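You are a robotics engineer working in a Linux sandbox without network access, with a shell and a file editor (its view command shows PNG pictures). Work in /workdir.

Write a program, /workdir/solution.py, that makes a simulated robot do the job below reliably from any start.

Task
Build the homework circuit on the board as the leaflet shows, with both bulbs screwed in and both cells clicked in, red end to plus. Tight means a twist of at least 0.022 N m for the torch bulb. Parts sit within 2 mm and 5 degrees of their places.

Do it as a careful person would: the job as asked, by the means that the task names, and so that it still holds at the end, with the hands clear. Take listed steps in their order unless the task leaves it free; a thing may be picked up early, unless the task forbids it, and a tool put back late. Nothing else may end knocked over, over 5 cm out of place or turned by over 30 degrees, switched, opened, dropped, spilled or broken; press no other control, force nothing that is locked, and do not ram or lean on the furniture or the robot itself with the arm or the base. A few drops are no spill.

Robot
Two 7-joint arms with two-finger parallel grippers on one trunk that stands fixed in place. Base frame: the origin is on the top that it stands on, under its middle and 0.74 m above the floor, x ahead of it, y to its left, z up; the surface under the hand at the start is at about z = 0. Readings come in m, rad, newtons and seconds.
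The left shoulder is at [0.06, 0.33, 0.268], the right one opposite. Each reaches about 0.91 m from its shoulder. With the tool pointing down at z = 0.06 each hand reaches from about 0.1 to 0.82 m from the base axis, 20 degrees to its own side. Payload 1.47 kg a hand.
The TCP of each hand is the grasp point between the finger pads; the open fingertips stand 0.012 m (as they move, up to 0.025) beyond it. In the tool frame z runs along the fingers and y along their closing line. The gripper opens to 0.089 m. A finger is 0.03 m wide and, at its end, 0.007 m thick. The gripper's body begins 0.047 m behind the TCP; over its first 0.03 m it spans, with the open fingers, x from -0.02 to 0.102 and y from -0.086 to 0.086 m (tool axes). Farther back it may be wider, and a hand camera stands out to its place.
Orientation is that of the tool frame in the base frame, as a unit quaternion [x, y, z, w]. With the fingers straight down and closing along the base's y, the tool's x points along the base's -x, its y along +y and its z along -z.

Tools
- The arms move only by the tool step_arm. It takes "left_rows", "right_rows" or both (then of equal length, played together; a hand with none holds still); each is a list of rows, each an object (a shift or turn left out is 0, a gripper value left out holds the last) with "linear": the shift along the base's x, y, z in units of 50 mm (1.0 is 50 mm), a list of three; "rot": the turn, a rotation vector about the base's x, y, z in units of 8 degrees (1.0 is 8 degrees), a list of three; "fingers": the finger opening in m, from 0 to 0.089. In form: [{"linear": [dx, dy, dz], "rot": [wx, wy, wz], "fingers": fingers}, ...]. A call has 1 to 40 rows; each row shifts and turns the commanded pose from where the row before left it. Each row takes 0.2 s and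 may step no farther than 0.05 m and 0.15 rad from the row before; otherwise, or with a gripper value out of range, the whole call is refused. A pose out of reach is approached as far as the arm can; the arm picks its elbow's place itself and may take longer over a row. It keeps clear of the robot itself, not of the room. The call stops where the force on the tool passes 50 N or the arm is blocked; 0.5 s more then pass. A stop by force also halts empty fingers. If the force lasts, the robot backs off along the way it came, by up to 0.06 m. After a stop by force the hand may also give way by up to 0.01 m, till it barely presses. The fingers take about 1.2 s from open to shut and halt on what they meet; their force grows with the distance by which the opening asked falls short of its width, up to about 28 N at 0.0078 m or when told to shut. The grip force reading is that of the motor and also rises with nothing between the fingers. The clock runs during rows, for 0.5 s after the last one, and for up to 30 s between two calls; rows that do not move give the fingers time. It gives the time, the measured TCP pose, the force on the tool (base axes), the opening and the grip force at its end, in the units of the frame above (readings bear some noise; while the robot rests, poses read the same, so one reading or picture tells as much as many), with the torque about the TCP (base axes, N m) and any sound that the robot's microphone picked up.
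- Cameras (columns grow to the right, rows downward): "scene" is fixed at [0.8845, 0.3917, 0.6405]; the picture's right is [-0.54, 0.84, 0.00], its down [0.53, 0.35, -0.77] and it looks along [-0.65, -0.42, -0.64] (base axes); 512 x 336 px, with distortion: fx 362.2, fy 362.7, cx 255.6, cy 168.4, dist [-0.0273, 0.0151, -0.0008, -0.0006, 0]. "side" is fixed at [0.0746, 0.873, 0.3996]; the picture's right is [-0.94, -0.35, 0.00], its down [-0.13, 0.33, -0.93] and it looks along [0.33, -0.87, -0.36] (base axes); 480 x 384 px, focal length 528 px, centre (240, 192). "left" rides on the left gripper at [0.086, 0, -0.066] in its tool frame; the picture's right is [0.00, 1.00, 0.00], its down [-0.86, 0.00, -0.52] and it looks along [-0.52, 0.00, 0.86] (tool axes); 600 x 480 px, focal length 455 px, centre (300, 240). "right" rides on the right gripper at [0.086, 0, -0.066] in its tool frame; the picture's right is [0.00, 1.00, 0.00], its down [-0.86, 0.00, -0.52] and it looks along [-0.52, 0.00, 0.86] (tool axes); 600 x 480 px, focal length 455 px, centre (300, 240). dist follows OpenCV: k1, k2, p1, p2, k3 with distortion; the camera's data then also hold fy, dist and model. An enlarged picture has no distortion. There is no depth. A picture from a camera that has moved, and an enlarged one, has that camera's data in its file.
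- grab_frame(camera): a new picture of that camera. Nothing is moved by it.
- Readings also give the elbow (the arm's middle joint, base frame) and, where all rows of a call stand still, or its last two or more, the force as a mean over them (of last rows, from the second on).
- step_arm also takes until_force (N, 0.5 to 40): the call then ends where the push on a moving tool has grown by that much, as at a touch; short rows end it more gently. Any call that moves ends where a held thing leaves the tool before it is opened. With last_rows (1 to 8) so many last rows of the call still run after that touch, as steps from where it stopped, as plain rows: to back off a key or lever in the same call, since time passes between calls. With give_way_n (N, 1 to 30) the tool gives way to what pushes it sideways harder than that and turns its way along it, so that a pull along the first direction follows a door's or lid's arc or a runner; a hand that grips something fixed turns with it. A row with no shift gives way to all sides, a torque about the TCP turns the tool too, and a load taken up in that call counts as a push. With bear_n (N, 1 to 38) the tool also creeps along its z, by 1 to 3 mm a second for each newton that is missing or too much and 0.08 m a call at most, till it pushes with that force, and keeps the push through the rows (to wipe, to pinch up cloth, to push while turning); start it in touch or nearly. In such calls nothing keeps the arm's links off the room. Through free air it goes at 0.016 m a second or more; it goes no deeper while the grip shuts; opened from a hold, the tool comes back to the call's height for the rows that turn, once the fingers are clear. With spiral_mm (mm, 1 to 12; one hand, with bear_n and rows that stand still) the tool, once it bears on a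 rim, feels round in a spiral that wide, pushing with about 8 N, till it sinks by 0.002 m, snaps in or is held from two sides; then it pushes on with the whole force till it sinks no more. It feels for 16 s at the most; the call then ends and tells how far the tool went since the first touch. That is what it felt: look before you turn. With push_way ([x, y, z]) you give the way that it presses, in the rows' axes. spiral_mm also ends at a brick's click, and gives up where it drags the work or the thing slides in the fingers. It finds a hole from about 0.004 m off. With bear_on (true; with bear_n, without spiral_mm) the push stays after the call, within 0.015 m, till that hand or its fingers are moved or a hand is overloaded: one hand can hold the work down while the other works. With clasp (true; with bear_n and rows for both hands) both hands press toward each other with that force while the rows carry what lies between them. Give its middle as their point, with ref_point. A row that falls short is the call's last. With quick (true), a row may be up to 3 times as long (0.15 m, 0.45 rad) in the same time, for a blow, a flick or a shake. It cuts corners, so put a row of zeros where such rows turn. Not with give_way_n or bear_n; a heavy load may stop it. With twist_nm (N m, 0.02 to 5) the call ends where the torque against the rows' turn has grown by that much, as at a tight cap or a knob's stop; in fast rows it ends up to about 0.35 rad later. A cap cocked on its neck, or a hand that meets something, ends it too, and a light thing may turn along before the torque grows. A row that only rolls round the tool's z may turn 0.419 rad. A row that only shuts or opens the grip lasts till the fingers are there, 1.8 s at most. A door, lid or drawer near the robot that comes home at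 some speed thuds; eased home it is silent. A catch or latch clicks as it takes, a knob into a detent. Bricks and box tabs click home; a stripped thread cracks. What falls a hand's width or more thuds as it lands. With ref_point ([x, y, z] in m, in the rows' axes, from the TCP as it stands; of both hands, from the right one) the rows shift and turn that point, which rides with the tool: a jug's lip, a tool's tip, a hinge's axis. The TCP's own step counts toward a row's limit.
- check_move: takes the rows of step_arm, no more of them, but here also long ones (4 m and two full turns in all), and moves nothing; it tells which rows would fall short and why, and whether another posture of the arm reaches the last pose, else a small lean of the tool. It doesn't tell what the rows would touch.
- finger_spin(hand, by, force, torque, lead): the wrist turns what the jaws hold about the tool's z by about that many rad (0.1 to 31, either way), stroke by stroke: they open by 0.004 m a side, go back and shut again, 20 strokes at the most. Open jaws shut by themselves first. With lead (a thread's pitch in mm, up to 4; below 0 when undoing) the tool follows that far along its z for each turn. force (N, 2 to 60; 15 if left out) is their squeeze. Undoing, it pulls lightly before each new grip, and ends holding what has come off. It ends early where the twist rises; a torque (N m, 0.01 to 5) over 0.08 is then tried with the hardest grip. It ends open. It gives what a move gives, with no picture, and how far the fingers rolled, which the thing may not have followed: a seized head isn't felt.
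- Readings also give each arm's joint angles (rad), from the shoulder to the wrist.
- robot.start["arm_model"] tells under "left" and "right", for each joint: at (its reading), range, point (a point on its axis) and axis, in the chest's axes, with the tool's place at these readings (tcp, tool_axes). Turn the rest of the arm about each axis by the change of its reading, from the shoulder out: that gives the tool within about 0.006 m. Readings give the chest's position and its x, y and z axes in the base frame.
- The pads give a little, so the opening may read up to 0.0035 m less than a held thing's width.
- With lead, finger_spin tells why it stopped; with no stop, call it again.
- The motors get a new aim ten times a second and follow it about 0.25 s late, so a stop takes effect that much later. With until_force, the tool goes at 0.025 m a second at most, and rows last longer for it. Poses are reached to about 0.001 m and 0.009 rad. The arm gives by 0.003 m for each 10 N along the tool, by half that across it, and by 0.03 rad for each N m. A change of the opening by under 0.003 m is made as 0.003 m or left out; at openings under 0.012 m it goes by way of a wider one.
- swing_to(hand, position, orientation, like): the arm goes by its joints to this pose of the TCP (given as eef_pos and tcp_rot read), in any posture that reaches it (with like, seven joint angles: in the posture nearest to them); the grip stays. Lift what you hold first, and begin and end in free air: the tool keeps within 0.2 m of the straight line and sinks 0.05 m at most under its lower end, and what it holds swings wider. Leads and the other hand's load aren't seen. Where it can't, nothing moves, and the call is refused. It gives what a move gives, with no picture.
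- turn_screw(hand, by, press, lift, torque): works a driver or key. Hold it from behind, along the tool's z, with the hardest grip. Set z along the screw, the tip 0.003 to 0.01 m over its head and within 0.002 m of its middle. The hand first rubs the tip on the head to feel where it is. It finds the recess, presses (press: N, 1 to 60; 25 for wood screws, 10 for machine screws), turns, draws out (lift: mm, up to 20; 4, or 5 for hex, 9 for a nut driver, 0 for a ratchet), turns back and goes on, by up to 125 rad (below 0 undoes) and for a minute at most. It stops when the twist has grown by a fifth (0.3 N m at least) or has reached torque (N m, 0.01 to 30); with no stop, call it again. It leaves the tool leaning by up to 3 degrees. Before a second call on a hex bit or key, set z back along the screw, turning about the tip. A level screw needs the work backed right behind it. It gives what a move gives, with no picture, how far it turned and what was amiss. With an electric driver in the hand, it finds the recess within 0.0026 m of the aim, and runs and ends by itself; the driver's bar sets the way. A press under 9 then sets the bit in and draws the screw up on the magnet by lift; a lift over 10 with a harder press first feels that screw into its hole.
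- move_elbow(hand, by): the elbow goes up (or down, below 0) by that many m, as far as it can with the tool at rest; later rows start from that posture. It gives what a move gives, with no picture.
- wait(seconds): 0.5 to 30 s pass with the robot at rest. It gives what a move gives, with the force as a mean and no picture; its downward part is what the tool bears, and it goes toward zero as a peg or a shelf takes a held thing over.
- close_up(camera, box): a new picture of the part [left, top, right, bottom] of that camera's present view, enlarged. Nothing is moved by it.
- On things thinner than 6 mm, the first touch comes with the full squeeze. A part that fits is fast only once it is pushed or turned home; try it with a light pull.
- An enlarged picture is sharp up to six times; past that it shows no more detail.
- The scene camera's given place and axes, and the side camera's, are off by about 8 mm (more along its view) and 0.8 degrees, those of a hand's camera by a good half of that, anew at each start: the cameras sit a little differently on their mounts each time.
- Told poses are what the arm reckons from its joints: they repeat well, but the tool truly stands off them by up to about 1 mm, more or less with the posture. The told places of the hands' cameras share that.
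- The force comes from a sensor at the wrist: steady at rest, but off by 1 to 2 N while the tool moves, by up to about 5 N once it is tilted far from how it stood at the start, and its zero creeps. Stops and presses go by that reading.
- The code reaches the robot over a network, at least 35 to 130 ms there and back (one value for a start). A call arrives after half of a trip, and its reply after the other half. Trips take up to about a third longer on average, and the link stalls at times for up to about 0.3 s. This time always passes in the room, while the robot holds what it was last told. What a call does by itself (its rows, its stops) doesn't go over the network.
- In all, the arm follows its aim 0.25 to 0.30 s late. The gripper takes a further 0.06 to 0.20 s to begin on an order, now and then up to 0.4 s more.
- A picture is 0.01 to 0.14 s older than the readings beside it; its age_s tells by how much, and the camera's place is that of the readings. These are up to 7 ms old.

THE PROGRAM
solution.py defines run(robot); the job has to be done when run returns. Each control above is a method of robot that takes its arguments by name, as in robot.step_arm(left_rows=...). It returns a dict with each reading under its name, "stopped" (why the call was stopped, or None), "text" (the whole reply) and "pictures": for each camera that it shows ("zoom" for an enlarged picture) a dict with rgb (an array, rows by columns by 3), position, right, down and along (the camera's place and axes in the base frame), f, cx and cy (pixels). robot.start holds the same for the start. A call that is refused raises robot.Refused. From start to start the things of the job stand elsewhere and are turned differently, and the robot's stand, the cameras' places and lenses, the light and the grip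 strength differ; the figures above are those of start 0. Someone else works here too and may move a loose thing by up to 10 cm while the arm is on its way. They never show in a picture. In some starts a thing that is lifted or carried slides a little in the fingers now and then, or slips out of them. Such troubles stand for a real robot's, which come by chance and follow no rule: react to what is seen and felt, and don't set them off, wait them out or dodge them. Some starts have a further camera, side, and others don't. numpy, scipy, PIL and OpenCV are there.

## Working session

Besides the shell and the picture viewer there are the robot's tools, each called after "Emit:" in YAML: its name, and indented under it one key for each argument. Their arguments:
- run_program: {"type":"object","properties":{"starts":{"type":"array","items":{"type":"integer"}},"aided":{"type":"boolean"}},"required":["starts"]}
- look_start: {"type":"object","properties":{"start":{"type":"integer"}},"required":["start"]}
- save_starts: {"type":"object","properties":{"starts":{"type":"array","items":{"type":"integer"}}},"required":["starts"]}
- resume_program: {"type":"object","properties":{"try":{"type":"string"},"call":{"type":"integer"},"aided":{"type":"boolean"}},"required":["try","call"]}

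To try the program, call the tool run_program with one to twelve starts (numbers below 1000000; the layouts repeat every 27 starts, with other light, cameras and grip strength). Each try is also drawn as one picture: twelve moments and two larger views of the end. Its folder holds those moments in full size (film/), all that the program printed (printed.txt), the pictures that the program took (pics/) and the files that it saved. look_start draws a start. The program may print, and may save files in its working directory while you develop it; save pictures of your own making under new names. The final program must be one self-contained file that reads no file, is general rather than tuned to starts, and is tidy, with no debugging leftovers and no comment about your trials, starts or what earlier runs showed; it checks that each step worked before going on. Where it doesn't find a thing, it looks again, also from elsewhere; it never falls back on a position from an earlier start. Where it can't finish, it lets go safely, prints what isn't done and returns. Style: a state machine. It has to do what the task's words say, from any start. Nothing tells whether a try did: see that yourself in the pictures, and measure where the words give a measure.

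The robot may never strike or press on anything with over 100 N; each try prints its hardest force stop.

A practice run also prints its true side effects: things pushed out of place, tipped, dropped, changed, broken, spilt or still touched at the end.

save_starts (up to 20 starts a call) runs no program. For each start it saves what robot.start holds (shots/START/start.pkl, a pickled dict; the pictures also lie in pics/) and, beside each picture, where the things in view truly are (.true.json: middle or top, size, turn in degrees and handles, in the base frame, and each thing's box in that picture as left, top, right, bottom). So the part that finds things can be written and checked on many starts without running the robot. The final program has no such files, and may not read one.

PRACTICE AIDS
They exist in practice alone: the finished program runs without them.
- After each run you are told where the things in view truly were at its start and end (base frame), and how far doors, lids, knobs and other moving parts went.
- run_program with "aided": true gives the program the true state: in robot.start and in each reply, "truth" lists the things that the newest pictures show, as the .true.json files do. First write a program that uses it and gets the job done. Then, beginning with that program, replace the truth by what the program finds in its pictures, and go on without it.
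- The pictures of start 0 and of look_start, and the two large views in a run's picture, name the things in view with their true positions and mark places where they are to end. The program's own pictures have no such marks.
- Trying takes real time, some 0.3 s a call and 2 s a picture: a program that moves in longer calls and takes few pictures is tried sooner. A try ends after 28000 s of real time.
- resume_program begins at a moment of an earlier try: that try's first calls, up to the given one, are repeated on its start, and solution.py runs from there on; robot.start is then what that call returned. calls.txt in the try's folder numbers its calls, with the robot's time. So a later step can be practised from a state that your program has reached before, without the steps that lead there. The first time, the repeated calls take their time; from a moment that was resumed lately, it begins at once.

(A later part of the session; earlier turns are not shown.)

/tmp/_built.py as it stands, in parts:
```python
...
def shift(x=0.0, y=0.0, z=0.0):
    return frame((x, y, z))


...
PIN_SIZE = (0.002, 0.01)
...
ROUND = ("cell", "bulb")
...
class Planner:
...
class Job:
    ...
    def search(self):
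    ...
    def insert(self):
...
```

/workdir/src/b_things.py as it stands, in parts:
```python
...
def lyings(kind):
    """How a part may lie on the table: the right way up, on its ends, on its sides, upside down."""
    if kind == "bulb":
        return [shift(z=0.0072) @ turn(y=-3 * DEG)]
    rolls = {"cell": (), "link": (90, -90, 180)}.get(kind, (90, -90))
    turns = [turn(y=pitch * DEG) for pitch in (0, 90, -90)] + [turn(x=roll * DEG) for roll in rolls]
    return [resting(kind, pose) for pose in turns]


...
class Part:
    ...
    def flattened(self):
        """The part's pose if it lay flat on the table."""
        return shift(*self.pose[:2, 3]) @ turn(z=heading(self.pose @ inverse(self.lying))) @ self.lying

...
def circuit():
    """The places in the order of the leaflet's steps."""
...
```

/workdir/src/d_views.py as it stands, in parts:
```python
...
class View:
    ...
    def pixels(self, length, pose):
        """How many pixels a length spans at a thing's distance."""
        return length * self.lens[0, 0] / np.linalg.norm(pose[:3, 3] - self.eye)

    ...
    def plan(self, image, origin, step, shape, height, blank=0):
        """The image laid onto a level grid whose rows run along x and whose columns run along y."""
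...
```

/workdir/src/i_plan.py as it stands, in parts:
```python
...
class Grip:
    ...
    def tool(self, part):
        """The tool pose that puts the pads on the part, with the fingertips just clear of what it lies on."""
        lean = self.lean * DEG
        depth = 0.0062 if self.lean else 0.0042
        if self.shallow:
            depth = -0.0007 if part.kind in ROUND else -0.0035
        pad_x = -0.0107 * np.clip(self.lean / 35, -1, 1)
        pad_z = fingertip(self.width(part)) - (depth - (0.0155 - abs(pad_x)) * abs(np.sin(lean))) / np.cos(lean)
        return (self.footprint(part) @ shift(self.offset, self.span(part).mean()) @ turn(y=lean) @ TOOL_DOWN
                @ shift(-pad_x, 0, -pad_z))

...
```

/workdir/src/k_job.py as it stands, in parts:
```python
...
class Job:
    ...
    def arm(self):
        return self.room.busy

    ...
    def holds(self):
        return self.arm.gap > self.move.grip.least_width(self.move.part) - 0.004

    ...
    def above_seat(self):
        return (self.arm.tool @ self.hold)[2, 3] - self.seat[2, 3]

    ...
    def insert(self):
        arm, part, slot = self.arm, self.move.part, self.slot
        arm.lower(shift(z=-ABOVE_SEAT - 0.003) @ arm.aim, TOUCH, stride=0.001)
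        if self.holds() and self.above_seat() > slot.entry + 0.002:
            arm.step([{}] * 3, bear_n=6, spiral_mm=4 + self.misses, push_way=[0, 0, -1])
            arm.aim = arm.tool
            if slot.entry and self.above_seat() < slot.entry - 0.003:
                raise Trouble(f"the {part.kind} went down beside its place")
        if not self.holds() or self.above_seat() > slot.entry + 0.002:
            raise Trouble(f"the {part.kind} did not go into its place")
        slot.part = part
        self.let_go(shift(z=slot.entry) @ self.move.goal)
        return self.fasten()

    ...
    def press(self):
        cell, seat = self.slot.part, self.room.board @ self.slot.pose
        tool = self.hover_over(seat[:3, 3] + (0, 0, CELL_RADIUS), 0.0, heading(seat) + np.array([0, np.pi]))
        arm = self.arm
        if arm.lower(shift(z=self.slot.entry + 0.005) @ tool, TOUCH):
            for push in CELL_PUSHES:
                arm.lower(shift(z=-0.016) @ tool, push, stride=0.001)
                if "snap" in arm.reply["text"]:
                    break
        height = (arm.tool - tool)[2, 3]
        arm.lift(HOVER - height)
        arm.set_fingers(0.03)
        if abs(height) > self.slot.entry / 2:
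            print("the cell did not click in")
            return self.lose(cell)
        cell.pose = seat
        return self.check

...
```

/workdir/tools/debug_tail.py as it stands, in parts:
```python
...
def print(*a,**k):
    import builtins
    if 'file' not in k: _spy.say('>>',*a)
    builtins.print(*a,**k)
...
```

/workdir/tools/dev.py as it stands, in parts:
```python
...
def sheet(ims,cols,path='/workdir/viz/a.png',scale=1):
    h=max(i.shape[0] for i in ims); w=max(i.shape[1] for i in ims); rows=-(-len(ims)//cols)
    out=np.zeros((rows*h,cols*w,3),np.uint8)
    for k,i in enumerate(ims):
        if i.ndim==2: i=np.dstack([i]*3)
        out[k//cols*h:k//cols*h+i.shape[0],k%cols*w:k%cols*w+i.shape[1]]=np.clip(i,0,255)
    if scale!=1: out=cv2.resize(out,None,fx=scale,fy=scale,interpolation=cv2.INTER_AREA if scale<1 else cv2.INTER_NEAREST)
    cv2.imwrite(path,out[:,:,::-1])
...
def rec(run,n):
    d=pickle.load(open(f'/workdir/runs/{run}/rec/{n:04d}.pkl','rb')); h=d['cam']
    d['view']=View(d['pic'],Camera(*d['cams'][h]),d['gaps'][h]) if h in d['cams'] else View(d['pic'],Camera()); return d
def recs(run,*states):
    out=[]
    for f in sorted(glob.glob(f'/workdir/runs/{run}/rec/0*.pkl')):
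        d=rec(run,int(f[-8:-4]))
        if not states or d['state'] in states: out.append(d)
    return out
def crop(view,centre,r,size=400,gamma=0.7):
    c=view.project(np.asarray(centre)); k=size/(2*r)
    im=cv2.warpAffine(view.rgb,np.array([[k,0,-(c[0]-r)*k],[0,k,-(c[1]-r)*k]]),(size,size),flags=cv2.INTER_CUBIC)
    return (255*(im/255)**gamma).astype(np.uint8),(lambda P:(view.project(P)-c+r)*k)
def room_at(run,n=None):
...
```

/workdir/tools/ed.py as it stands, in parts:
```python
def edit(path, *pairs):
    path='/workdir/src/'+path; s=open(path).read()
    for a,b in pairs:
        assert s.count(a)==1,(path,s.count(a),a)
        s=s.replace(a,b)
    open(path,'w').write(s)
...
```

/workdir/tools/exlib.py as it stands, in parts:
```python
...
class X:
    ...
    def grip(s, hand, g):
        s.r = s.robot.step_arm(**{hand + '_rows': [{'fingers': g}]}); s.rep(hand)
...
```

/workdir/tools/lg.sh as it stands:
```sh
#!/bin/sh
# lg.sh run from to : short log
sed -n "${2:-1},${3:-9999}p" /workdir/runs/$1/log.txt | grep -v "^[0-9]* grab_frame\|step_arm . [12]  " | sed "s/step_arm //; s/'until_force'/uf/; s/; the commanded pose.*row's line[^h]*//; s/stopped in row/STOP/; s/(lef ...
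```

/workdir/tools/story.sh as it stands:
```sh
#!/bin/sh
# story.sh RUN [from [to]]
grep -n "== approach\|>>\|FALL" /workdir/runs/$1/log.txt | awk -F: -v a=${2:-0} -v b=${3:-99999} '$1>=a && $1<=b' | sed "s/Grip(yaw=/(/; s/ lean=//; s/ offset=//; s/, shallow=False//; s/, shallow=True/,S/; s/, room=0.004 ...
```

```bash
cd /workdir && cat > /tmp/t.py <<'EOF'
import sys; sys.path.insert(0,'tools')
from dev import *
run='029_start82'
R=recs(run,'search','approach','make_room')
last=None
for r in R:
    sw=[p for k,p in r['parts'] if k=='switch']; t=[x for x in r['truth'] or [] if 'switch' in x['name']]
    s=(r['state'],str(np.round(sw[0][:3,3],3))+str(np.round(sw[0][:3,0],2))+str(np.round(sw[0][:3,2],2)) if sw else None,t and (t[0]['centre'],t[0]['yaw'],t[0]['size']))
    if s[:2]!=(last and last[:2]): print(r['n'],*s)
    last=s
S=recs(run,'search'); ims=[]
for r in S[:12]:
    ims.append(crop(r['view'],(.333,.425,.025),r['view'].pixels(.07,shift(.33,.42,.02)),300)[0])
sheet(ims,6)
EOF
python /tmp/t.py
```

```text
117 approach [0.185 0.447 0.008][0.43 0.9  0.  ][0. 0. 1.] ([0.185, 0.447, 0.014], -115.0, [0.05, 0.018, 0.027])
132 search None ([0.328, 0.429, 0.026], 133.0, [0.05, 0.018, 0.027])
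191 approach [0.339 0.422 0.031][-0.69  0.72 -0.01][ 0.02  0.01 -1.  ] ([0.34, 0.422, 0.026], 134.0, [0.05, 0.018, 0.027])
247 make_room [0.339 0.422 0.031][-0.69  0.72 -0.01][ 0.02  0.01 -1.  ] ([0.34, 0.422, 0.026], 134.0, [0.05, 0.018, 0.027])
277 search [0.339 0.422 0.031][-0.69  0.72 -0.01][ 0.02  0.01 -1.  ] ([0.34, 0.422, 0.026], 134.0, [0.05, 0.018, 0.027])
364 make_room [0.339 0.422 0.031][-0.69  0.72 -0.01][ 0.02  0.01 -1.  ] ([0.34, 0.422, 0.026], 134.0, [0.05, 0.018, 0.027])
391 search [0.339 0.422 0.031][-0.69  0.72 -0.01][ 0.02  0.01 -1.  ] ([0.34, 0.422, 0.026], 134.0, [0.05, 0.018, 0.027])
424 make_room [0.339 0.422 0.031][-0.69  0.72 -0.01][ 0.02  0.01 -1.  ] ([0.34, 0.422, 0.026], 134.0, [0.05, 0.018, 0.027])
444 search [0.339 0.422 0.031][-0.69  0.72 -0.01][ 0.02  0.01 -1.  ] ([0.34, 0.422, 0.026], 134.0, [0.05, 0.018, 0.027])
464 make_room [0.339 0.422 0.031][-0.69  0.72 -0.01][ 0.02  0.01 -1.  ] ([0.34, 0.422, 0.026], 134.0, [0.05, 0.018, 0.027])
490 search [0.339 0.422 0.031][-0.69  0.72 -0.01][ 0.02  0.01 -1.  ] ([0.34, 0.422, 0.026], 134.0, [0.05, 0.018, 0.027])
521 make_room [0.339 0.422 0.031][-0.69  0.72 -0.01][ 0.02  0.01 -1.  ] ([0.34, 0.422, 0.026], 134.0, [0.05, 0.018, 0.027])
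```

View /workdir/viz/a.png

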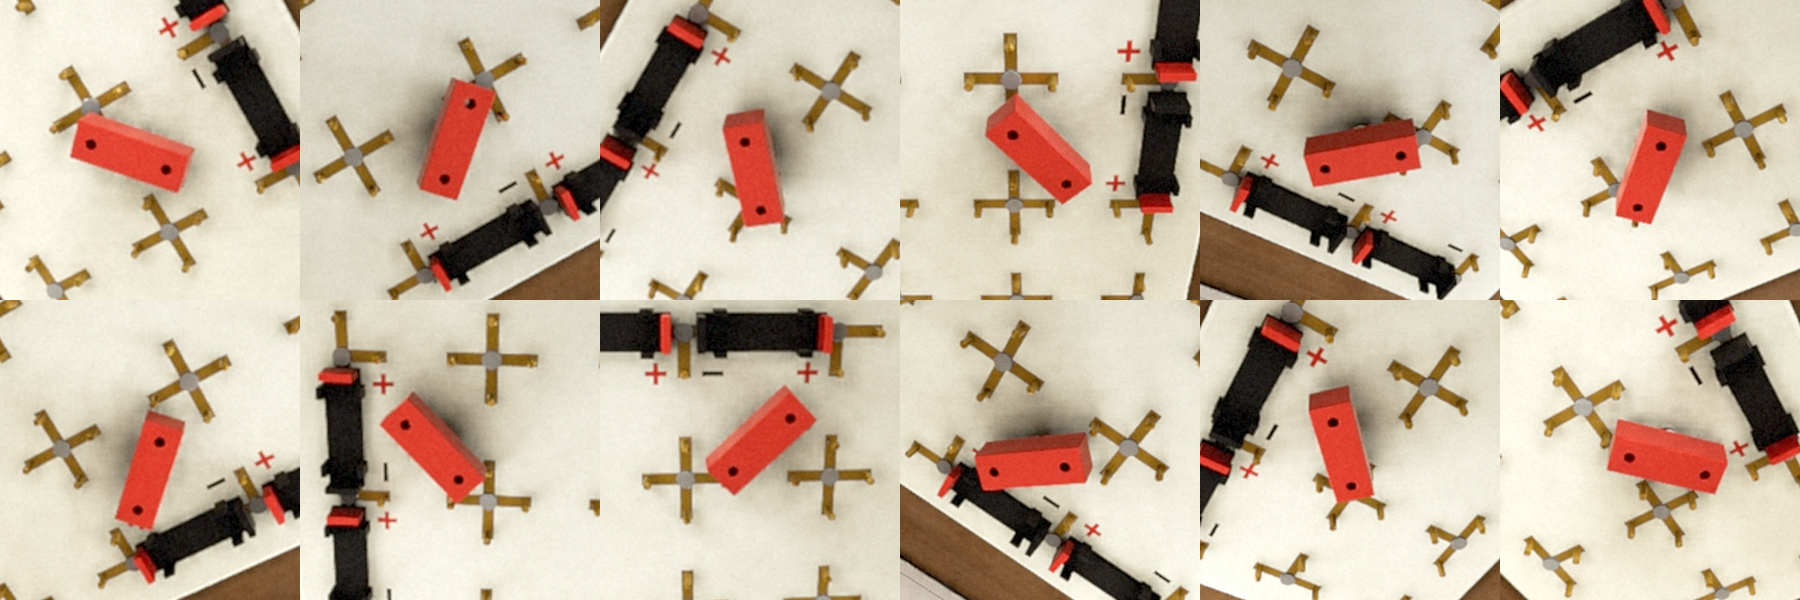

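```bash
cd /workdir && cat > /tmp/e.py <<'EOF'
import sys; sys.path.insert(0,'tools')
from ed import *
edit('b_things.py',('''    rolls = {"cell": (), "link": (90, -90, 180)}.get(kind, (90, -90))
''','''    rolls = () if kind == "cell" else (90, -90, 180)
'''))
edit('k_job.py',('''        if abs(height) > self.slot.entry / 2:
''','''        if not -0.005 < height < self.slot.entry / 2:
'''))
EOF
python /tmp/e.py; cat > /tmp/t.py <<'EOF'
import sys; sys.path.insert(0,'tools')
from dev import *
def show(m): return 'NONE' if m is None else 'shove' if isinstance(m,Shove) else '%s%s(%d,%d,%.0f%s)%.1f'%('' if m.slot else 'T:',m.arm.hand[0],m.grip.yaw,m.grip.lean,m.grip.offset*1000,'s'*m.grip.shallow,m.cost)
run='029_start82'
for n in (191,247):
    room=room_at(run,n); P=Planner(room); slots=circuit(); sl=slots[0]
    part=[p for p in room.parts if p.kind=='switch'][0]
    for k in range(4):
        t=time.time(); m=P.plan([part],sl); print(n,show(m),m and m.goal[:3,2:].T,'%.0fs'%(time.time()-t))
        if m is None or m.slot: break
        part.pose=m.goal; part.pose=part.flattened()
EOF
python /tmp/t.py; cat tools/fallplan.py
```

```text
191 T:l(90,-36,-7)2.0 [[ 0.453  0.785 -0.423]
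 [ 0.311  0.225  0.012]] 2s
191 T:r(90,-12,-11)2.3 [[0.    0.423 0.906]
 [0.18  0.231 0.011]] 4s
191 r(180,30,0)1.4 [[0.    0.    1.   ]
 [0.385 0.349 0.02 ]] 1s
247 T:l(90,-36,-7)2.0 [[ 0.453  0.785 -0.423]
 [ 0.311  0.225  0.012]] 2s
247 T:r(90,-12,-11)2.3 [[0.    0.423 0.906]
 [0.18  0.231 0.011]] 5s
247 r(180,30,0)1.4 [[0.    0.    1.   ]
 [0.385 0.349 0.02 ]] 1s
import sys; sys.path.insert(0,'/workdir/tools')
from dev import *
def show(m): return 'NONE' if m is None else '%s%s(%d,%d,%.0f%s) pick %.1f place %.1f lean %.0f'%('' if m.slot else 'T:',m.arm.hand[0],m.grip.yaw,m.grip.lean,m.grip.offset*1000,'s'*m.grip.shallow,m.pick.cost,m.place.cost,np.arccos(-m.place.tool[2,2])/DEG)
F=pickle.load(open('/workdir/viz/falls.pkl','rb'))
for name,o in F.items():
    if not o or (sys.argv[1:] and name not in sys.argv[1:] and name.split('.')[0] not in sys.argv[1:]): continue
    room=room_at(o[0],o[4]); room.parts=[Part(*k) for k in o[3]]; part=Part(o[1],o[2]); room.parts.append(part); P=Planner(room)
    slots=[s for s in circuit() if s.kind==part.kind and not any(np.linalg.norm(p.pose[:2,3]-(room.board@s.pose)[:2,3])<0.005 and p.kind==s.kind for p in room.parts)]
    out=[]
    for k in range(5):
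        t=time.time(); i=[k for k,l in enumerate(LYINGS[part.kind]) if l is part.lying][0]; m=P.plan([part],slots[-1]); out.append('L%d %s [%.0fs]'%(i,show(m),time.time()-t))
        if m is None or m.slot: break
        part.pose=m.goal; part.pose=part.flattened()
    print(name,part.kind,' | '.join(out),flush=True)
```

```bash
cd /workdir && tools/story.sh 029_start86 | head -30; n=$(grep -n "holder did not go" runs/029_start86/log.txt | head -1 | cut -d: -f1); W=170 tools/lg.sh 029_start86 $((n-42)) $((n+28))
```

```text
57:switch r (180,0,0.0) slot cost 2.5 [ 0.263 -0.437 0.008] 
62:>> the switch is not where it was
97:switch r (180,-30,0.0) slot cost 3.3 [ 0.178 -0.411 0.008] 
134:resistor r (180,0,0.0) slot cost 0.7 [0.196 0.145 0.008] 
170:holder l (180,-15,-0.006) slot cost 2.3 [ 0.211 -0.318 0.008] 
205:holder l (0,-15,0.0) slot cost 1.8 [ 0.103 -0.198 0.008] 
208:>> approach: there is no clear way for the arm
211:holder l (0,-15,0.006) slot cost 3.9 [ 0.103 -0.198 0.008] 
224:>> carry: there is no clear way for the arm
228:>> carry: there is no clear way for the arm
240:holder l (0,-15,-0.006) slot cost 3.6 [ 0.103 -0.199 0.008] 
270:>> insert: the holder did not go into its place
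289:>> insert: the holder did not go into its place
303:holder l (90,30,0.0) TABLE cost 1.7 [ 0.104 -0.2 0.008] 
306:>> approach: there is no clear way for the arm
309:holder l (0,-30,0.0) slot cost 5.3 [ 0.104 -0.2 0.008] 
315:>> approach: there is no room for the fingers at the holder
318:holder l (270,-30,0.0) TABLE cost 3.4 [ 0.106 -0.201 0.008] 
338:holder l (0,0,0.0) slot cost 1.4 [ 0.16 -0.06 0.008] 
373:link r (180,0,0.0) slot cost 0.4 [0.137 0.096 0.008] 
411:link r (180,0,0.0) slot cost 0.5 [0.168 0.037 0.008] 
449:link l (0,0,0.0) slot cost 0.6 [0.408 0.223 0.008] 
485:link l (180,0,0.006) slot cost 2.6 [ 0.101 -0.085 0.008] 
520:link l (270,0,0.006) TABLE cost 3.7 [0.429 0.034 0.008] 
540:link l (0,0,0.0) slot cost 0.3 [ 0.46 -0.06 0.008] 
576:cell l (180,0,0.0) slot cost 1.0 [ 0.153 -0.131 0.007] 
619:cell r (0,0,-0.006) slot cost 3.4 [ 0.492 -0.401 0.007] 
676:bulb l (300,0,0.007,n) TABLE cost 3.4 [ 0.201 -0.166 0.007] 
709:bulb l (180,50,0.0) slot cost 2.0 [ 0.161 -0.119 0.007] 
751:bulb r (15,50,0.0,n) TABLE cost 5.9 [ 0.409 -0.402 0.007] 
>> carry: there is no clear way for the arm
== recover t=672
== put_aside t=675
== carry t=676
== lay_down t=680
353 l 13 {uf: 4.0} [0.1066, -0.2042, 0.0395] F [-0.6, 0.5, -0.2] gap 0.018 28.3 
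354 l 16 {uf: 4.0} [0.1063, -0.2044, 0.0293] F [-0.7, 0.7, 0.6] gap 0.018 27.5 STOP 15 forcehe tool got
357 l 7  [0.0985, -0.1919, 0.0843] F [-0.6, 0.5, -0.2] gap 0.0276 0.1 
== choose t=696
== approach t=697 holder left G(0, -15, -0.006, room=0.0045) slot cost 3.6 [ 0.103 -0.199  0.008] -> [ 0.245 -0.08   0.02 ]
360 swing l [ 0.1   -0.193  0.085] self [0.016, 0.25] dq 0.03
   part holder hits 99/106 sure 0.93 moved [ 1.5  0.4 -0. ] [ 0.  0. -0.] err [ 0.4  0.1 -0. ] yaw -58.1/-58.0
== grasp t=702
364 l 15 {uf: 4.0} [0.1002, -0.1945, 0.0301] F [-0.4, 0.8, 0.0] gap 0.0276 0.0 
369 l 7  [0.1008, -0.1939, 0.0859] F [-0.6, 0.8, -0.3] gap 0.018 28.2 
== carry t=715
371 swing l [ 0.215 -0.026  0.08 ] self [0.118, 0.197] dq 0.10
373 swing l [ 0.246 -0.073  0.097] self [0.112, 0.184] dq 0.22
== align t=732
   part holder hits 37/83 sure 0.45 moved [-0.1 -0.1 -0. ] [ 0.  0. -0.] err [0.4 0.4 2.1] yaw -89.9/-90.0
   part holder hits 30/85 sure 0.35 moved [ 1.4 -0.2 -6. ] [-0.  12.2 -0. ] err [ 0.3 -1.  -3.9] yaw -89.9/-90.0
   board share 0.94 n 98 moved [0.3 0.  0.1] [-0.   -0.16  0.1 ]
376 l 10 {uf: 4.0} [0.2456, -0.0744, 0.0621] F [-0.7, 0.9, -0.1] gap 0.018 28.1 
   part holder hits 32/83 sure 0.39 moved [-0.4 -0.1 -0. ] [ 0. -0. -0.] err [0.5 0.9 3.8] yaw -89.9/-90.0
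   part holder hits 36/84 sure 0.43 moved [ 2.9  0.  -3.6] [0.  0.8 0. ] err [ 0.6 -2.3  0.2] yaw -89.9/-90.0
   board share 0.90 n 69 moved [ 0.3 -0.   0.2] [-0.07 -0.09  0.07]
379 l 3 {uf: 4.0} [0.2446, -0.0742, 0.0578] F [-0.5, -0.2, -0.1] gap 0.018 27.3 
== insert t=745
380 l 19 {uf: 4.0} [0.2447, -0.0746, 0.0524] F [-0.3, 0.6, 0.2] gap 0.018 27.7 STOP 7 forcehe tool got
381 l 3 {'bear_n': 6, 'spiral_mm': 4, 'push_way': [0, 0, -1]} [0.2447, -0.0716, 0.0452] F [-0.7, 0.7, 0.2] gap 0.018 27.8 STOP 3 it sank and bears again, or is held from 
>> insert: the holder did not go into its place
== recover t=762
382 l 4  [0.2443, -0.0708, 0.0749] F [-0.5, 0.6, -0.3] gap 0.018 27.8 
== carry t=763
383 swing l [ 0.246 -0.073  0.097] self [0.112, 0.184] dq 0.13
== align t=765
   part holder hits 38/84 sure 0.45 moved [-0.4 -0.  -0. ] [-0. -0.  0.] err [1.  1.  2.9] yaw -90.1/-90.0
   part holder hits 43/85 sure 0.51 moved [ 1.2  0.  -6.7] [ 0.  13.2 -0. ] err [ 1.  -0.6 -3.9] yaw -90.1/-90.0
   board share 0.96 n 96 moved [ 0.2 -0.2  0.2] [-0.08 -0.11  0.06]
386 l 10 {uf: 4.0} [0.2457, -0.075, 0.0627] F [-0.5, 0.6, -0.1] gap 0.018 28.2 
   part holder hits 38/84 sure 0.45 moved [-0.3  0.  -0. ] [ 0. -0. -0.] err [0.4 1.  2.5] yaw -90.1/-90.0
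   part holder hits 38/87 sure 0.44 moved [ 3.4  0.1 -3.8] [ 0.  -0.2 -0. ] err [ 0.5 -2.8 -1.4] yaw -90.1/-90.0
   board share 0.90 n 70 moved [ 0.4 -0.1 -0.1] [-0.09 -0.01  0.07]
389 l 3 {uf: 4.0} [0.2447, -0.0737, 0.0576] F [-0.9, 0.7, -0.1] gap 0.018 27.5 
== insert t=778
390 l 19 {uf: 4.0} [0.2448, -0.074, 0.0475] F [-0.8, 0.9, 0.7] gap 0.018 28.1 STOP 13 forcehe tool got
391 l 3 {'bear_n': 6, 'spiral_mm': 5, 'push_way': [0, 0, -1]} [0.2454, -0.0717, 0.0446] F [-0.5, 1.0, 0.6] gap 0.018 28.0 STOP 3 it sank and bears again, or is held from 
>> insert: the holder did not go into its place
== recover t=805
392 l 4  [0.2451, -0.0714, 0.0741] F [-0.4, 0.7, -0.5] gap 0.018 28.0 
== put_aside t=807
== carry t=808
393 swing l [ 0.22  -0.098  0.082] self [0.09, 0.193] dq 0.11
396 swing l [ 0.1   -0.193  0.085] self [0.016, 0.25] dq 0.03
== lay_down t=825
397 l 13 {uf: 4.0} [0.1017, -0.1949, 0.0411] F [-0.4, 0.4, 0.0] gap 0.018 28.1 
398 l 16 {uf: 4.0} [0.1016, -0.1953, 0.0342] F [-0.4, 0.5, 0.6] gap 0.018 28.3 STOP 11 forcehe tool got
```

```bash
cd /workdir && for r in 029_start101 029_start85 029_start64; do n=$(grep -n "did not get hold" runs/$r/log.txt | head -1 | cut -d: -f1); echo $r; W=170 tools/lg.sh $r $((n-12)) $((n+3)) | grep -v "swing\|board share"; tools/story.sh $r $((n-20)) $((n+120)); done; n=$(grep -n "no room for the fing" runs/029_start64/log.txt | head -1 | cut -d: -f1);  W=170 tools/lg.sh 029_start64 $((n-5)) $((n+8))
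```

```text
029_start101
   part bulb hits 31/31 sure 1.00 moved [ 1.2  0.  -0. ] [-0. -0.  0.] err [-0.7  0.8  6.2] yaw 114.4/31.0
   height bulb 0.8
== choose t=1311
== approach t=1319 bulb left G(345, -12, -0.007, room=0.0028) TABLE cost 7.4 [ 0.439 -0.306  0.007] -> [ 0.2   -0.16   0.008]
   part bulb hits 41/41 sure 1.00 moved [0.3 0.1 0. ] [ 0.  -0.  -0.6] err [-3.7  4.8  0.2] yaw -46.7/-157.0
== grasp t=1354
554 l 15 {uf: 4.0} [0.4358, -0.2991, 0.0438] F [-1.0, 0.9, -0.2] gap 0.0236 0.0 STOP 12 forcehe tool got
>> the fingers did not get hold of the bulb
557 l 7  [0.4355, -0.2994, 0.1003] F [-0.5, 0.3, -0.4] gap 0.0239 0.1 
532:bulb l (345,-12,-0.007,n) TABLE cost 7.4 [ 0.439 -0.306 0.007] 
541:>> the fingers did not get hold of the bulb
581:bulb l (180,30,0.0) TABLE cost 2.1 [ 0.48 -0.283 0.007] 
601:bulb l (180,50,0.0) slot cost 2.1 [ 0.16 -0.02 0.008] 
029_start85
   height bulb 0.2
== choose t=1330
== approach t=1335 bulb right G(0, 0, 0.0, shallow=T, room=0.0045) TABLE cost 2.6 [ 0.339 -0.344  0.012] -> [ 0.4   -0.26   0.008]
   part bulb hits 42/42 sure 1.00 moved [-0.9 -0.2  0.2] [ 0.  -0.  -0.5] err [1.5 6.6 0.6] yaw -100.9/79.0
== grasp t=1357
583 r 15 {uf: 4.0} [0.339, -0.3435, 0.0389] F [0.5, 0.0, -0.4] gap 0.0241 0.1 
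>> the fingers did not get hold of the bulb
588 r 7  [0.3382, -0.3431, 0.0938] F [0.3, -0.2, -0.3] gap 0.0244 0.0 
548:bulb r (0,0,0.0,S) TABLE cost 2.6 [ 0.339 -0.344 0.012] 
558:>> the fingers did not get hold of the bulb
576:bulb r (180,0,0.0,S) TABLE cost 2.6 [ 0.341 -0.344 0.012] 
596:bulb r (180,50,0.0) slot cost 1.9 [ 0.4 -0.26 0.008] 
658:>> real 1632 s, 685 calls, 112 pictures
029_start64
== choose t=933
== approach t=937 cell right G(270, 0, 0.006, room=0.0045) TABLE cost 1.3 [0.197 0.089 0.007] -> [0.16  0.09  0.007]
   part cell hits 60/64 sure 0.94 moved [ 0.4 -0.7  0. ] [-0.  -0.  -0.5] err [ 0.7 -0.4  0. ] yaw -90.4/-90.0
== grasp t=962
463 r 15 {uf: 4.0} [0.191, 0.0892, 0.0261] F [0.3, 0.1, 0.0] gap 0.059 0.1 
>> the fingers did not get hold of the cell
468 r 7  [0.1908, 0.089, 0.0812] F [0.3, 0.0, -0.1] gap 0.059 0.1 
428:cell r (270,0,0.006) TABLE cost 1.3 [0.197 0.089 0.007] 
439:>> the fingers did not get hold of the cell
458:cell r (0,0,0.0) slot cost 1.0 [0.183 0.16 0.007] 
502:bulb l (45,-12,-0.007,n) TABLE cost 5.3 [ 0.4 -0.259 0.007] 
537:bulb l (180,50,0.0) slot cost 2.1 [ 0.205 -0.106 0.007] 
151 swing l [0.476 0.51  0.354] self [0.183, 0.289] dq 0.24
   part switch hits 101/128 sure 0.79 moved [-1.4  0.2  0. ] [ 0.  -0.   0.3] err [-0.5 -0.7 -0.5] yaw 8.1/8.0
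>> approach: there is no room for the fingers at the switch
== recover t=309
== choose t=309
== approach t=310 switch left G(180, -15, 0.0, room=0.0045) slot cost 1.3 [ 0.228 -0.215  0.008] -> [ 0.385 -0.     0.02 ]
   part switch hits 105/120 sure 0.88 moved [0.3 0.3 0. ] [-0.   0.  -0.4] err [-0.3 -0.4 -0.4] yaw 7.7/8.0
== grasp t=320
```

```bash
cd /workdir && sed -n 428,460p runs/029_start64/log.txt | cut -c1-170 | grep -v "board share"; sed -n 550,560p runs/029_start85/log.txt | cut -c1-150;  grep -h -A8 "== approach.*cell.*yaw=\(90\|270\)" runs/02[3-9]*/log.txt | grep "step_arm . 2 \|== approach" | cut -c1-130 | head -30
```

```text
== approach t=937 cell right Grip(yaw=270, lean=0, offset=0.006, shallow=False, room=0.0045) TABLE cost 1.3 [0.197 0.089 0.007] -> [0.16  0.09  0.007]
449 step_arm r 1  [0.1263, -0.7017, 0.3994] F [0.4, 0.0, -0.1] gap 0.059 0.1 
450 step_arm r 2  [0.1264, -0.7017, 0.3995] F [0.4, -0.1, -0.1] gap 0.059 0.0 
458 swing r [0.34  0.063 0.225] self [0.168, 0.256] dq 0.23
461 grab_frame right
   part cell hits 60/64 sure 0.94 moved [ 0.4 -0.7  0. ] [-0.  -0.  -0.5] err [ 0.7 -0.4  0. ] yaw -90.4/-90.0
== grasp t=962
462 step_arm r 2  [0.1909, 0.0887, 0.0807] F [0.4, -0.1, 0.0] gap 0.059 0.1 
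463 step_arm r 15 {'until_force': 4.0} [0.191, 0.0892, 0.0261] F [0.3, 0.1, 0.0] gap 0.059 0.1 
464 step_arm r 1  [0.1909, 0.0891, 0.026] F [0.2, 0.0, 0.0] gap 0.0385 0.1 
465 step_arm r 2  [0.1909, 0.0891, 0.026] F [0.2, 0.1, -0.2] gap 0.0385 0.1 
>> the fingers did not get hold of the cell
466 step_arm r 1  [0.1909, 0.0891, 0.026] F [0.3, 0.1, -0.1] gap 0.059 0.0 
467 step_arm r 2  [0.1909, 0.0891, 0.026] F [0.3, 0.1, -0.1] gap 0.059 0.0 
468 step_arm r 7  [0.1908, 0.089, 0.0812] F [0.3, 0.0, -0.1] gap 0.059 0.1 
== search t=973
469 swing r [ 0.424 -0.038  0.214] self [0.183, 0.259] dq 0.14
478 step_arm l 1  [0.2261, 0.1035, 0.2159] F [0.3, 0.3, -0.2] gap 0.0889 0.1 
479 step_arm l 2  [0.226, 0.1035, 0.2159] F [0.2, 0.4, -0.2] gap 0.0889 0.1 
481 grab_frame left
485 grab_frame left
488 grab_frame left
   height cell None
492 grab_frame left
497 grab_frame left
501 grab_frame left
== choose t=1030
== approach t=1030 cell right Grip(yaw=0, lean=0, offset=0.0, shallow=False, room=0.0045) slot cost 1.0 [0.183 0.16  0.007] -> [0.385 0.14  0.023]
502 step_arm r 1  [0.1273, -0.7024, 0.4002] F [0.5, 0.0, -0.3] gap 0.023 0.1 
503 step_arm r 2  [0.1273, -0.7023, 0.4002] F [0.6, 0.1, -0.2] gap 0.023 0.2 
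573 step_arm r 2  [0.1265, -0.7018, 0.4036] F [0.1, 0.0, -0.4] gap 0.0241 0.1 
581 grab_frame right
   part bulb hits 42/42 sure 1.00 moved [-0.9 -0.2  0.2] [ 0.  -0.  -0.5] err [1.5 6.6 0.6] yaw -100.9/79.0
== grasp t=1357
582 step_arm r 2  [0.3393, -0.3432, 0.093] F [0.3, 0.1, -0.7] gap 0.0241 0.1 
583 step_arm r 15 {'until_force': 4.0} [0.339, -0.3435, 0.0389] F [0.5, 0.0, -0.4] gap 0.0241 0.1 
584 step_arm r 1  [0.3402, -0.3438, 0.0409] F [0.6, -0.4, 3.9] gap 0.0067 4.3 
585 step_arm r 2  [0.3401, -0.3438, 0.0408] F [0.3, -0.4, 3.9] gap 0.0067 3.3 
>> the fingers did not get hold of the bulb
586 step_arm r 1  [0.3402, -0.3438, 0.0421] F [0.4, -0.1, -0.4] gap 0.0244 0.0 
587 step_arm r 2  [0.3402, -0.3438, 0.0421] F [0.4, -0.4, -0.7] gap 0.0244 0.0 
== approach t=694 cell left Grip(yaw=270, lean=30, offset=0.0, shallow=False) TABLE cost 1.5 [ 0.238 -0.385  0.007] -> [ 0.16  -0.
411 step_arm l 2  [0.1334, 0.6999, 0.3969] F [-0.4, 0.3, 0.3] gap 0.0591 0.0 
421 step_arm l 2  [0.2412, -0.3845, 0.0837] F [-0.2, 0.1, 0.6] gap 0.0591 0.0 
== approach t=673 cell right Grip(yaw=90, lean=15, offset=0.0, shallow=False) TABLE cost 1.4 [0.197 0.089 0.007] -> [0.16  0.09  0
403 step_arm r 2  [0.3487, 0.05, 0.2375] F [-1.1, 0.1, -0.5] gap 0.0588 0.0 
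408 step_arm r 2  [0.1973, 0.0888, 0.0822] F [-0.4, 0.3, -0.5] gap 0.0588 0.0 
== approach t=677 cell left Grip(yaw=270, lean=15, offset=0.0, shallow=False, room=0.0045) TABLE cost 1.2 [ 0.523 -0.255  0.007] -
362 step_arm l 2  [0.3849, 0.0199, 0.1087] F [0.1, -0.3, -0.1] gap 0.0589 0.1 
367 step_arm l 2  [0.5233, -0.2542, 0.0818] F [-0.1, -0.5, -0.2] gap 0.0589 0.1 
== approach t=930 cell left Grip(yaw=270, lean=30, offset=0.0, shallow=False, room=0.0045) TABLE cost 1.4 [ 0.219 -0.351  0.007] -
488 step_arm l 2  [0.1311, 0.7052, 0.4013] F [0.9, 0.4, 0.0] gap 0.0588 0.1 
499 step_arm l 2  [0.2203, -0.3505, 0.0827] F [0.4, 0.6, -0.2] gap 0.0588 0.1 
== approach t=746 cell right Grip(yaw=270, lean=-30, offset=0.0, shallow=False, room=0.0045) TABLE cost 1.9 [0.173 0.273 0.007] ->
383 step_arm r 2  [0.125, -0.7034, 0.3988] F [0.5, -0.2, 0.6] gap 0.0585 0.1 
392 step_arm r 2  [0.1987, 0.2619, 0.0841] F [-1.5, 0.2, -0.1] gap 0.0585 0.1 
== approach t=933 cell right Grip(yaw=90, lean=-15, offset=0.0, shallow=False, room=0.0045) TABLE cost 1.5 [0.375 0.105 0.007] -> 
476 step_arm r 2  [0.125, -0.7028, 0.3989] F [0.6, 0.2, 0.7] gap 0.0592 0.0 
486 step_arm r 2  [0.3752, 0.1042, 0.0817] F [0.7, 0.2, 0.3] gap 0.0592 0.1 
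== approach t=1043 cell right Grip(yaw=270, lean=15, offset=0.0, shallow=False, room=0.0045) TABLE cost 1.5 [0.375 0.105 0.007] ->
528 step_arm r 2  [0.3711, 0.1294, 0.1131] F [0.8, 0.4, 0.2] gap 0.0588 0.0 
== approach t=1140 cell right Grip(yaw=270, lean=30, offset=0.0, shallow=False, room=0.0045) TABLE cost 3.3 [0.375 0.105 0.007] ->
568 step_arm r 2  [0.3721, 0.1288, 0.1136] F [0.3, 0.1, 0.6] gap 0.0588 0.1 
572 step_arm r 2  [0.377, 0.1067, 0.0843] F [0.4, 0.5, 0.3] gap 0.0588 0.2 
== approach t=1002 cell left Grip(yaw=270, lean=30, offset=0.0, shallow=False, room=0.0045) TABLE cost 1.5 [ 0.212 -0.248  0.007] 
535 step_arm l 2  [0.3859, 0.0196, 0.1091] F [-0.9, 0.0, 0.2] gap 0.0588 0.1 
540 step_arm l 2  [0.214, -0.2469, 0.0838] F [-0.6, 0.2, 0.9] gap 0.0588 0.0 
== approach t=1623 cell left Grip(yaw=270, lean=30, offset=0.0, shallow=False, room=0.0045) TABLE cost 1.4 [ 0.24  -0.385  0.007] 
711 step_arm l 2  [0.1268, 0.7006, 0.3979] F [0.3, -0.4, 0.1] gap 0.0588 0.1 
722 step_arm l 2  [0.2402, -0.3842, 0.0832] F [0.5, -0.3, 0.4] gap 0.0588 0.0 
== approach t=1773 cell left Grip(yaw=270, lean=0, offset=0.0, shallow=False, room=0.0045) TABLE cost 0.8 [ 0.416 -0.224  0.007] -
```

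```bash
cd /workdir && cat > /tmp/t.py <<'EOF'
import glob,re
for f in sorted(glob.glob('/workdir/runs/0[12]*/log.txt')):
    L=open(f).read().split('\n')
    for i,l in enumerate(L):
        if l.startswith('== approach') and 'shallow=True' in l:
            blk=[]
            for m in L[i+1:]:
                if m.startswith('== ') and not m.startswith('== grasp'): break
                blk.append(m)
            g=[k for k,m in enumerate(blk) if m.startswith('== grasp')]
            if not g: continue
            b=blk[g[0]:]; low=[m for m in b if 'until_force' in m]; part=[m for m in blk if m.startswith('   part')]
            k=b.index(low[0]); nxt=[m for m in b[k+1:] if 'step_arm' in m][:3]
            z=lambda m:re.search(r', ([-\d.]+)\] F \[(.*?)\] gap ([\d.]+)',m).groups()
            print(f.split('/')[-2],l.split()[3],re.search(r'yaw=\d+',l)[0],re.search(r'offset=[-\d.]+',l)[0],re.search(r'cost [\d.]+ \[(.*?)\]',l)[1].split()[-1],'errz',part and re.search(r'err \[(.*?)\]',part[-1]) and re.search(r'err \[(.*?)\]',part[-1])[1].split()[-1],z(low[0])[0],'STOP' if 'stopped' in low[0] else '',z(nxt[1]),[m[:40] for m in b if m.startswith('>>')])
EOF
python /tmp/t.py
```

```text
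Traceback (most recent call last):
  File "/tmp/t.py", line 15, in <module>
    print(f.split('/')[-2],l.split()[3],re.search(r'yaw=\d+',l)[0],re.search(r'offset=[-\d.]+',l)[0],re.search(r'cost [\d.]+ \[(.*?)\]',l)[1].split()[-1],'errz',part and re.search(r'err \[(.*?)\]',part[-1]) and re.search(r'err \[(.*?)\]',part[-1])[1].split()[-1],z(low[0])[0],'STOP' if 'stopped' in low[0] else '',z(nxt[1]),[m[:40] for m in b if m.startswith('>>')])
                                        ~~~~~~~~~~~~~~~~~~~~~~~^^^
TypeError: 'NoneType' object is not subscriptable
```

```bash
cd /workdir && sed -i "s/re.search(r'yaw=\\\\d+',l)\[0\],re.search(r'offset=\[-\\\\d.\]+',l)\[0\],//" /tmp/t.py && python /tmp/t.py
```

```text
017_start4 bulb 0.012 errz -0.3 0.0396  ('0.0429', '0.6, -0.2, 1.5', '0.0211') ['>> the fingers did not get hold of the b']
017_start4 bulb 0.012 errz 1.1 0.0395  ('0.0395', '0.6, -0.1, -0.3', '0.0229') ['>> the fingers did not get hold of the b']
017_start4 bulb 0.012 errz 1.3 0.0393  ('0.0391', '0.7, 0.1, -0.4', '0.0232') ['>> the fingers did not get hold of the b']
017_start4 bulb 0.012 errz 1.2 0.0394  ('0.0394', '0.7, 0.0, -0.5', '0.0232') ['>> the fingers did not get hold of the b']
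017_start4 bulb 0.012 errz 1. 0.039  ('0.039', '0.8, 0.2, -0.4', '0.0232') ['>> the fingers did not get hold of the b']
017_start4 bulb 0.012 errz 0.8 0.039  ('0.0391', '1.0, 0.7, -0.6', '0.0223') ['>> the fingers did not get hold of the b']
023_start31 bulb 0.011 errz -0.7 0.0374  ('0.0375', '-0.4, -0.2, -0.2', '0.0137') []
025_start43 switch 0.02 errz 3.8 0.0518 STOP ('0.0519', '-0.6, 0.1, 0.3', '0.0557') ['>> the fingers did not get hold of the s']
028_start55 switch 0.021 errz 4.9 0.0476  ('0.0477', '-0.1, 0.3, 0.5', '0.05') []
028_start55 link 0.028 errz -1.4 0.0539  ('0.0541', '0.2, -0.1, 0.4', '0.05') []
028_start58 link 0.019 errz -1.2 0.0478  ('0.048', '0.2, 0.5, 1.6', '0.018') []
028_start58 link 0.009 errz -0. 0.0359  ('0.0362', '0.4, 0.4, 1.8', '0.05') ['>> carry: forced fall']
028_start58 bulb 0.012 errz 0. 0.038  ('0.0416', '-1.5, 0.7, 8.8', '0.0065') ['>> the fingers did not get hold of the b']
028_start58 bulb 0.011 errz -0.6 0.0378  ('0.0377', '-0.6, 0.0, 0.6', '0.0136') []
028_start59 switch 0.02 errz 4.2 0.0465  ('0.0467', '-0.1, -0.4, 0.5', '0.05') []
028_start59 link 0.009 errz -0.1 0.0361  ('0.0364', '-0.1, 1.1, -0.1', '0.05') []
028_start69 holder 0.021 errz 4.1 0.0471  ('0.0472', '-0.2, 0.1, 0.4', '0.05') []
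028_start69 bulb 0.012 errz 0.2 0.0383  ('0.0424', '-1.0, -0.1, 1.4', '0.008') ['>> the fingers did not get hold of the b']
028_start69 bulb 0.011 errz -0.3 0.038  ('0.0381', '-0.6, 0.1, -0.1', '0.0133') ['>> carry: the right arm did not get to w']
028_start74 link 0.035 errz -1.3 0.0636  ('0.0636', '0.2, -1.1, 0.0', '0.0181') []
029_start85 bulb 0.012 errz 0.6 0.0389  ('0.0408', '0.3, -0.4, 3.9', '0.0067') ['>> the fingers did not get hold of the b']
029_start85 bulb 0.012 errz 0.7 0.0378  ('0.0378', '0.5, 0.1, -0.1', '0.0132') []
029_start96 bulb 0.012 errz -0.5 0.0382  ('0.0382', '1.2, 0.3, 0.6', '0.0132') []
```

```bash
cd /workdir && cat > /tmp/e.py <<'EOF'
import sys; sys.path.insert(0,'tools')
from ed import *
edit('i_plan.py',("depth = -0.0007 if part.kind in ROUND","depth = 0.0006 if part.kind in ROUND"))
edit('k_job.py',('''        if not self.holds() or self.above_seat() > slot.entry + 0.002:
''','''        if not self.holds() or self.above_seat() > max(slot.entry + 0.0025, PIN_SIZE[1] / 2):
'''))
EOF
python /tmp/e.py; tools/story.sh 028_start74 | head -40; cat > /tmp/t.py <<'EOF'
import sys; sys.path.insert(0,'tools')
from dev import *
last=None
for r in recs('028_start74'):
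    t=[(x['centre'],x['yaw']) for x in r['truth'] or [] if 'link' in x['name'] and abs(x['centre'][0]-.313)<.02 and abs(x['centre'][1]-.09)<.02]
    if t and t!=last: print(r['n'],r['state'],t); last=t
EOF
python /tmp/t.py
```

```text
57:switch l (0,0,0.0) slot cost 0.4 [ 0.212 -0.167 0.008] 
93:resistor l (0,0,0.0) slot cost 0.5 [0.453 0.265 0.008] 
106:FALL resistor [0.377 0.078 0.07 ]
130:resistor r (180,0,0.0) slot cost 0.7 [0.339 0.087 0.019] 
168:holder l (0,0,0.0) slot cost 0.4 [ 0.295 -0.243 0.008] 
173:>> the holder is not where it was
189:holder l (0,-30,0.0) slot cost 1.8 [ 0.197 -0.244 0.008] 
201:FALL holder [ 0.298 -0.046 0.069]
246:holder l (180,0,0.0) slot cost 0.4 [ 0.298 -0.046 0.028] 
282:holder r (180,-30,-0.006) slot cost 4.6 [ 0.16 -0.282 0.008] 
294:FALL holder [ 0.277 -0.153 0.095]
316:holder l (270,50,0.0,n) TABLE cost 2.5 [ 0.212 -0.14 0.009] 
353:holder l (0,0,0.0) slot cost 0.5 [ 0.165 -0.09 0.008] 
390:link r (0,0,0.0) slot cost 0.3 [0.314 0.318 0.008] 
427:link r (180,0,0.0) slot cost 0.3 [0.261 0.229 0.008] 
439:FALL link [0.315 0.089 0.075]
477:link r (0,0,0.0) slot cost 0.4 [0.335 0.211 0.008] 
513:link r (0,0,0.0) slot cost 0.6 [0.161 0.085 0.008] 
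526:FALL link [ 0.315 -0.049 0.074]
548:link l (0,0,0.0,S) TABLE cost 1.4 [ 0.301 -0.018 0.035] 
569:link l (0,0,0.0) slot cost 0.4 [0.46 0.019 0.008] 
604:link r (0,-15,0.0) slot cost 2.1 [0.124 0.22 0.008] 
607:>> approach: there is no clear way for the arm
610:link r (180,30,0.0) slot cost 2.7 [0.124 0.22 0.008] 
647:cell l (180,0,0.0) slot cost 1.1 [ 0.302 -0.147 0.007] 
653:>> the cell is not where it was
668:cell l (0,0,0.0) slot cost 1.0 [ 0.326 -0.22 0.007] 
712:cell l (180,0,0.0) slot cost 1.4 [ 0.273 -0.303 0.007] 
756:bulb r (0,0,0.0) TABLE cost 1.1 [ 0.174 -0.024 0.007] 
777:bulb r (180,50,0.0) slot cost 2.4 [0.16 0.039 0.007] 
819:>> there is no way yet to fill the bulb at (-0.070, 0.000) on the board
826:bulb r (345,-12,-0.007,n) TABLE cost 7.1 [ 0.44 -0.308 0.007] 
831:>> approach: there is no room for the fingers at the bulb
834:bulb r (330,-24,0.0,n) TABLE cost 9.3 [ 0.44 -0.308 0.007] 
843:>> the fingers did not get hold of the bulb
862:bulb l (330,-24,0.0,n) TABLE cost 12.7 [ 0.44 -0.308 0.007] 
871:>> the fingers did not get hold of the bulb
890:bulb l (330,-24,0.0,n) TABLE cost 16.8 [ 0.44 -0.308 0.007] 
899:>> the fingers did not get hold of the bulb
938:bulb l (330,-24,0.0,n) TABLE cost 20.8 [ 0.44 -0.308 0.007] 
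673 search [([0.311, 0.09, 0.028], 89.0)]
```

```bash
cd /workdir && W=170 tools/lg.sh 028_start74 436 478; cat > /tmp/t.py <<'EOF'
import sys; sys.path.insert(0,'tools')
from dev import *
R=[r for r in recs('028_start74') if r['state'] in('search','check','press')]
import re
L=open('runs/028_start74/log.txt').read().split('\n')[436:478]
ns=[int(l.split()[0]) for l in L if 'grab_frame' in l]; print(ns)
sheet([crop(r['view'],(.313,.09,.025),r['view'].pixels(.045,shift(.313,.09,.02)),300)[0] for r in [rec('028_start74',n) for n in ns]],5)
EOF
python /tmp/t.py
```

```text
662 r 7  [0.2609, 0.2285, 0.0845] F [-0.2, 0.1, -0.3] gap 0.0181 24.9 
FALL link [0.315 0.089 0.075]
>> carry: forced fall
== recover t=1426
>> the link has slipped out of the fingers
== search t=1426
669 swing r [0.287 0.054 0.214] self [0.108, 0.255] dq 0.15
   board share 0.91 n 151 moved [0.4 0.1 0.1] [-0.   -0.03  0.02]
   board share 0.93 n 174 moved [-0.6 -0.2  0.4] [-0.08 -0.1   0.05]
   board share 0.91 n 168 moved [-0.6 -0.3 -0.2] [-0.05 -0.02  0.  ]
   height link -6.9
== choose t=1467
== check t=1467
   board share 0.98 n 156 moved [-0.6 -0.3 -0.2] [-0.05 -0.01  0.  ]
   part link hits 27/59 sure 0.46 moved [0.3 0.1 0.2] [-0. -0. -0.] err [ 3.7 -1.5 -8. ] yaw -90.2/89.0
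   height link None
   board share 0.96 n 170 moved [-1.  -0.3  0. ] [-0.06 -0.03  0.02]
   part link hits 50/59 sure 0.85 moved [-0.2 -0.1 -7.1] [-0.   0.  -0.2] err [  3.1  -0.9 -15.1] yaw -90.4/89.0
   board share 0.94 n 152 moved [-0.6 -0.7 -0.1] [-0.07 -0.04 -0.01]
   part link hits 18/59 sure 0.31 moved [-0.1  0.1 -2. ] [-0. -0. -0.] err [  3.7  -1.4 -10.2] yaw -90.3/89.0
   board share 0.96 n 163 moved [-0.7  0.3  0.1] [-0.05  0.02 -0.04]
   part link hits 16/59 sure 0.27 moved [-0.1 -0.9  7.6] [-0.1  0.   0. ] err [ 2.7 -0.4 -0.4] yaw -90.2/89.0
   height link -7.1
== choose t=1487
== approach t=1488 link right G(0, 0, 0.0, room=0.0045) slot cost 0.4 [0.335 0.211 0.008] -> [0.28  0.054 0.02 ]
[661, 673, 685, 689, 691, 695, 698, 702]
```

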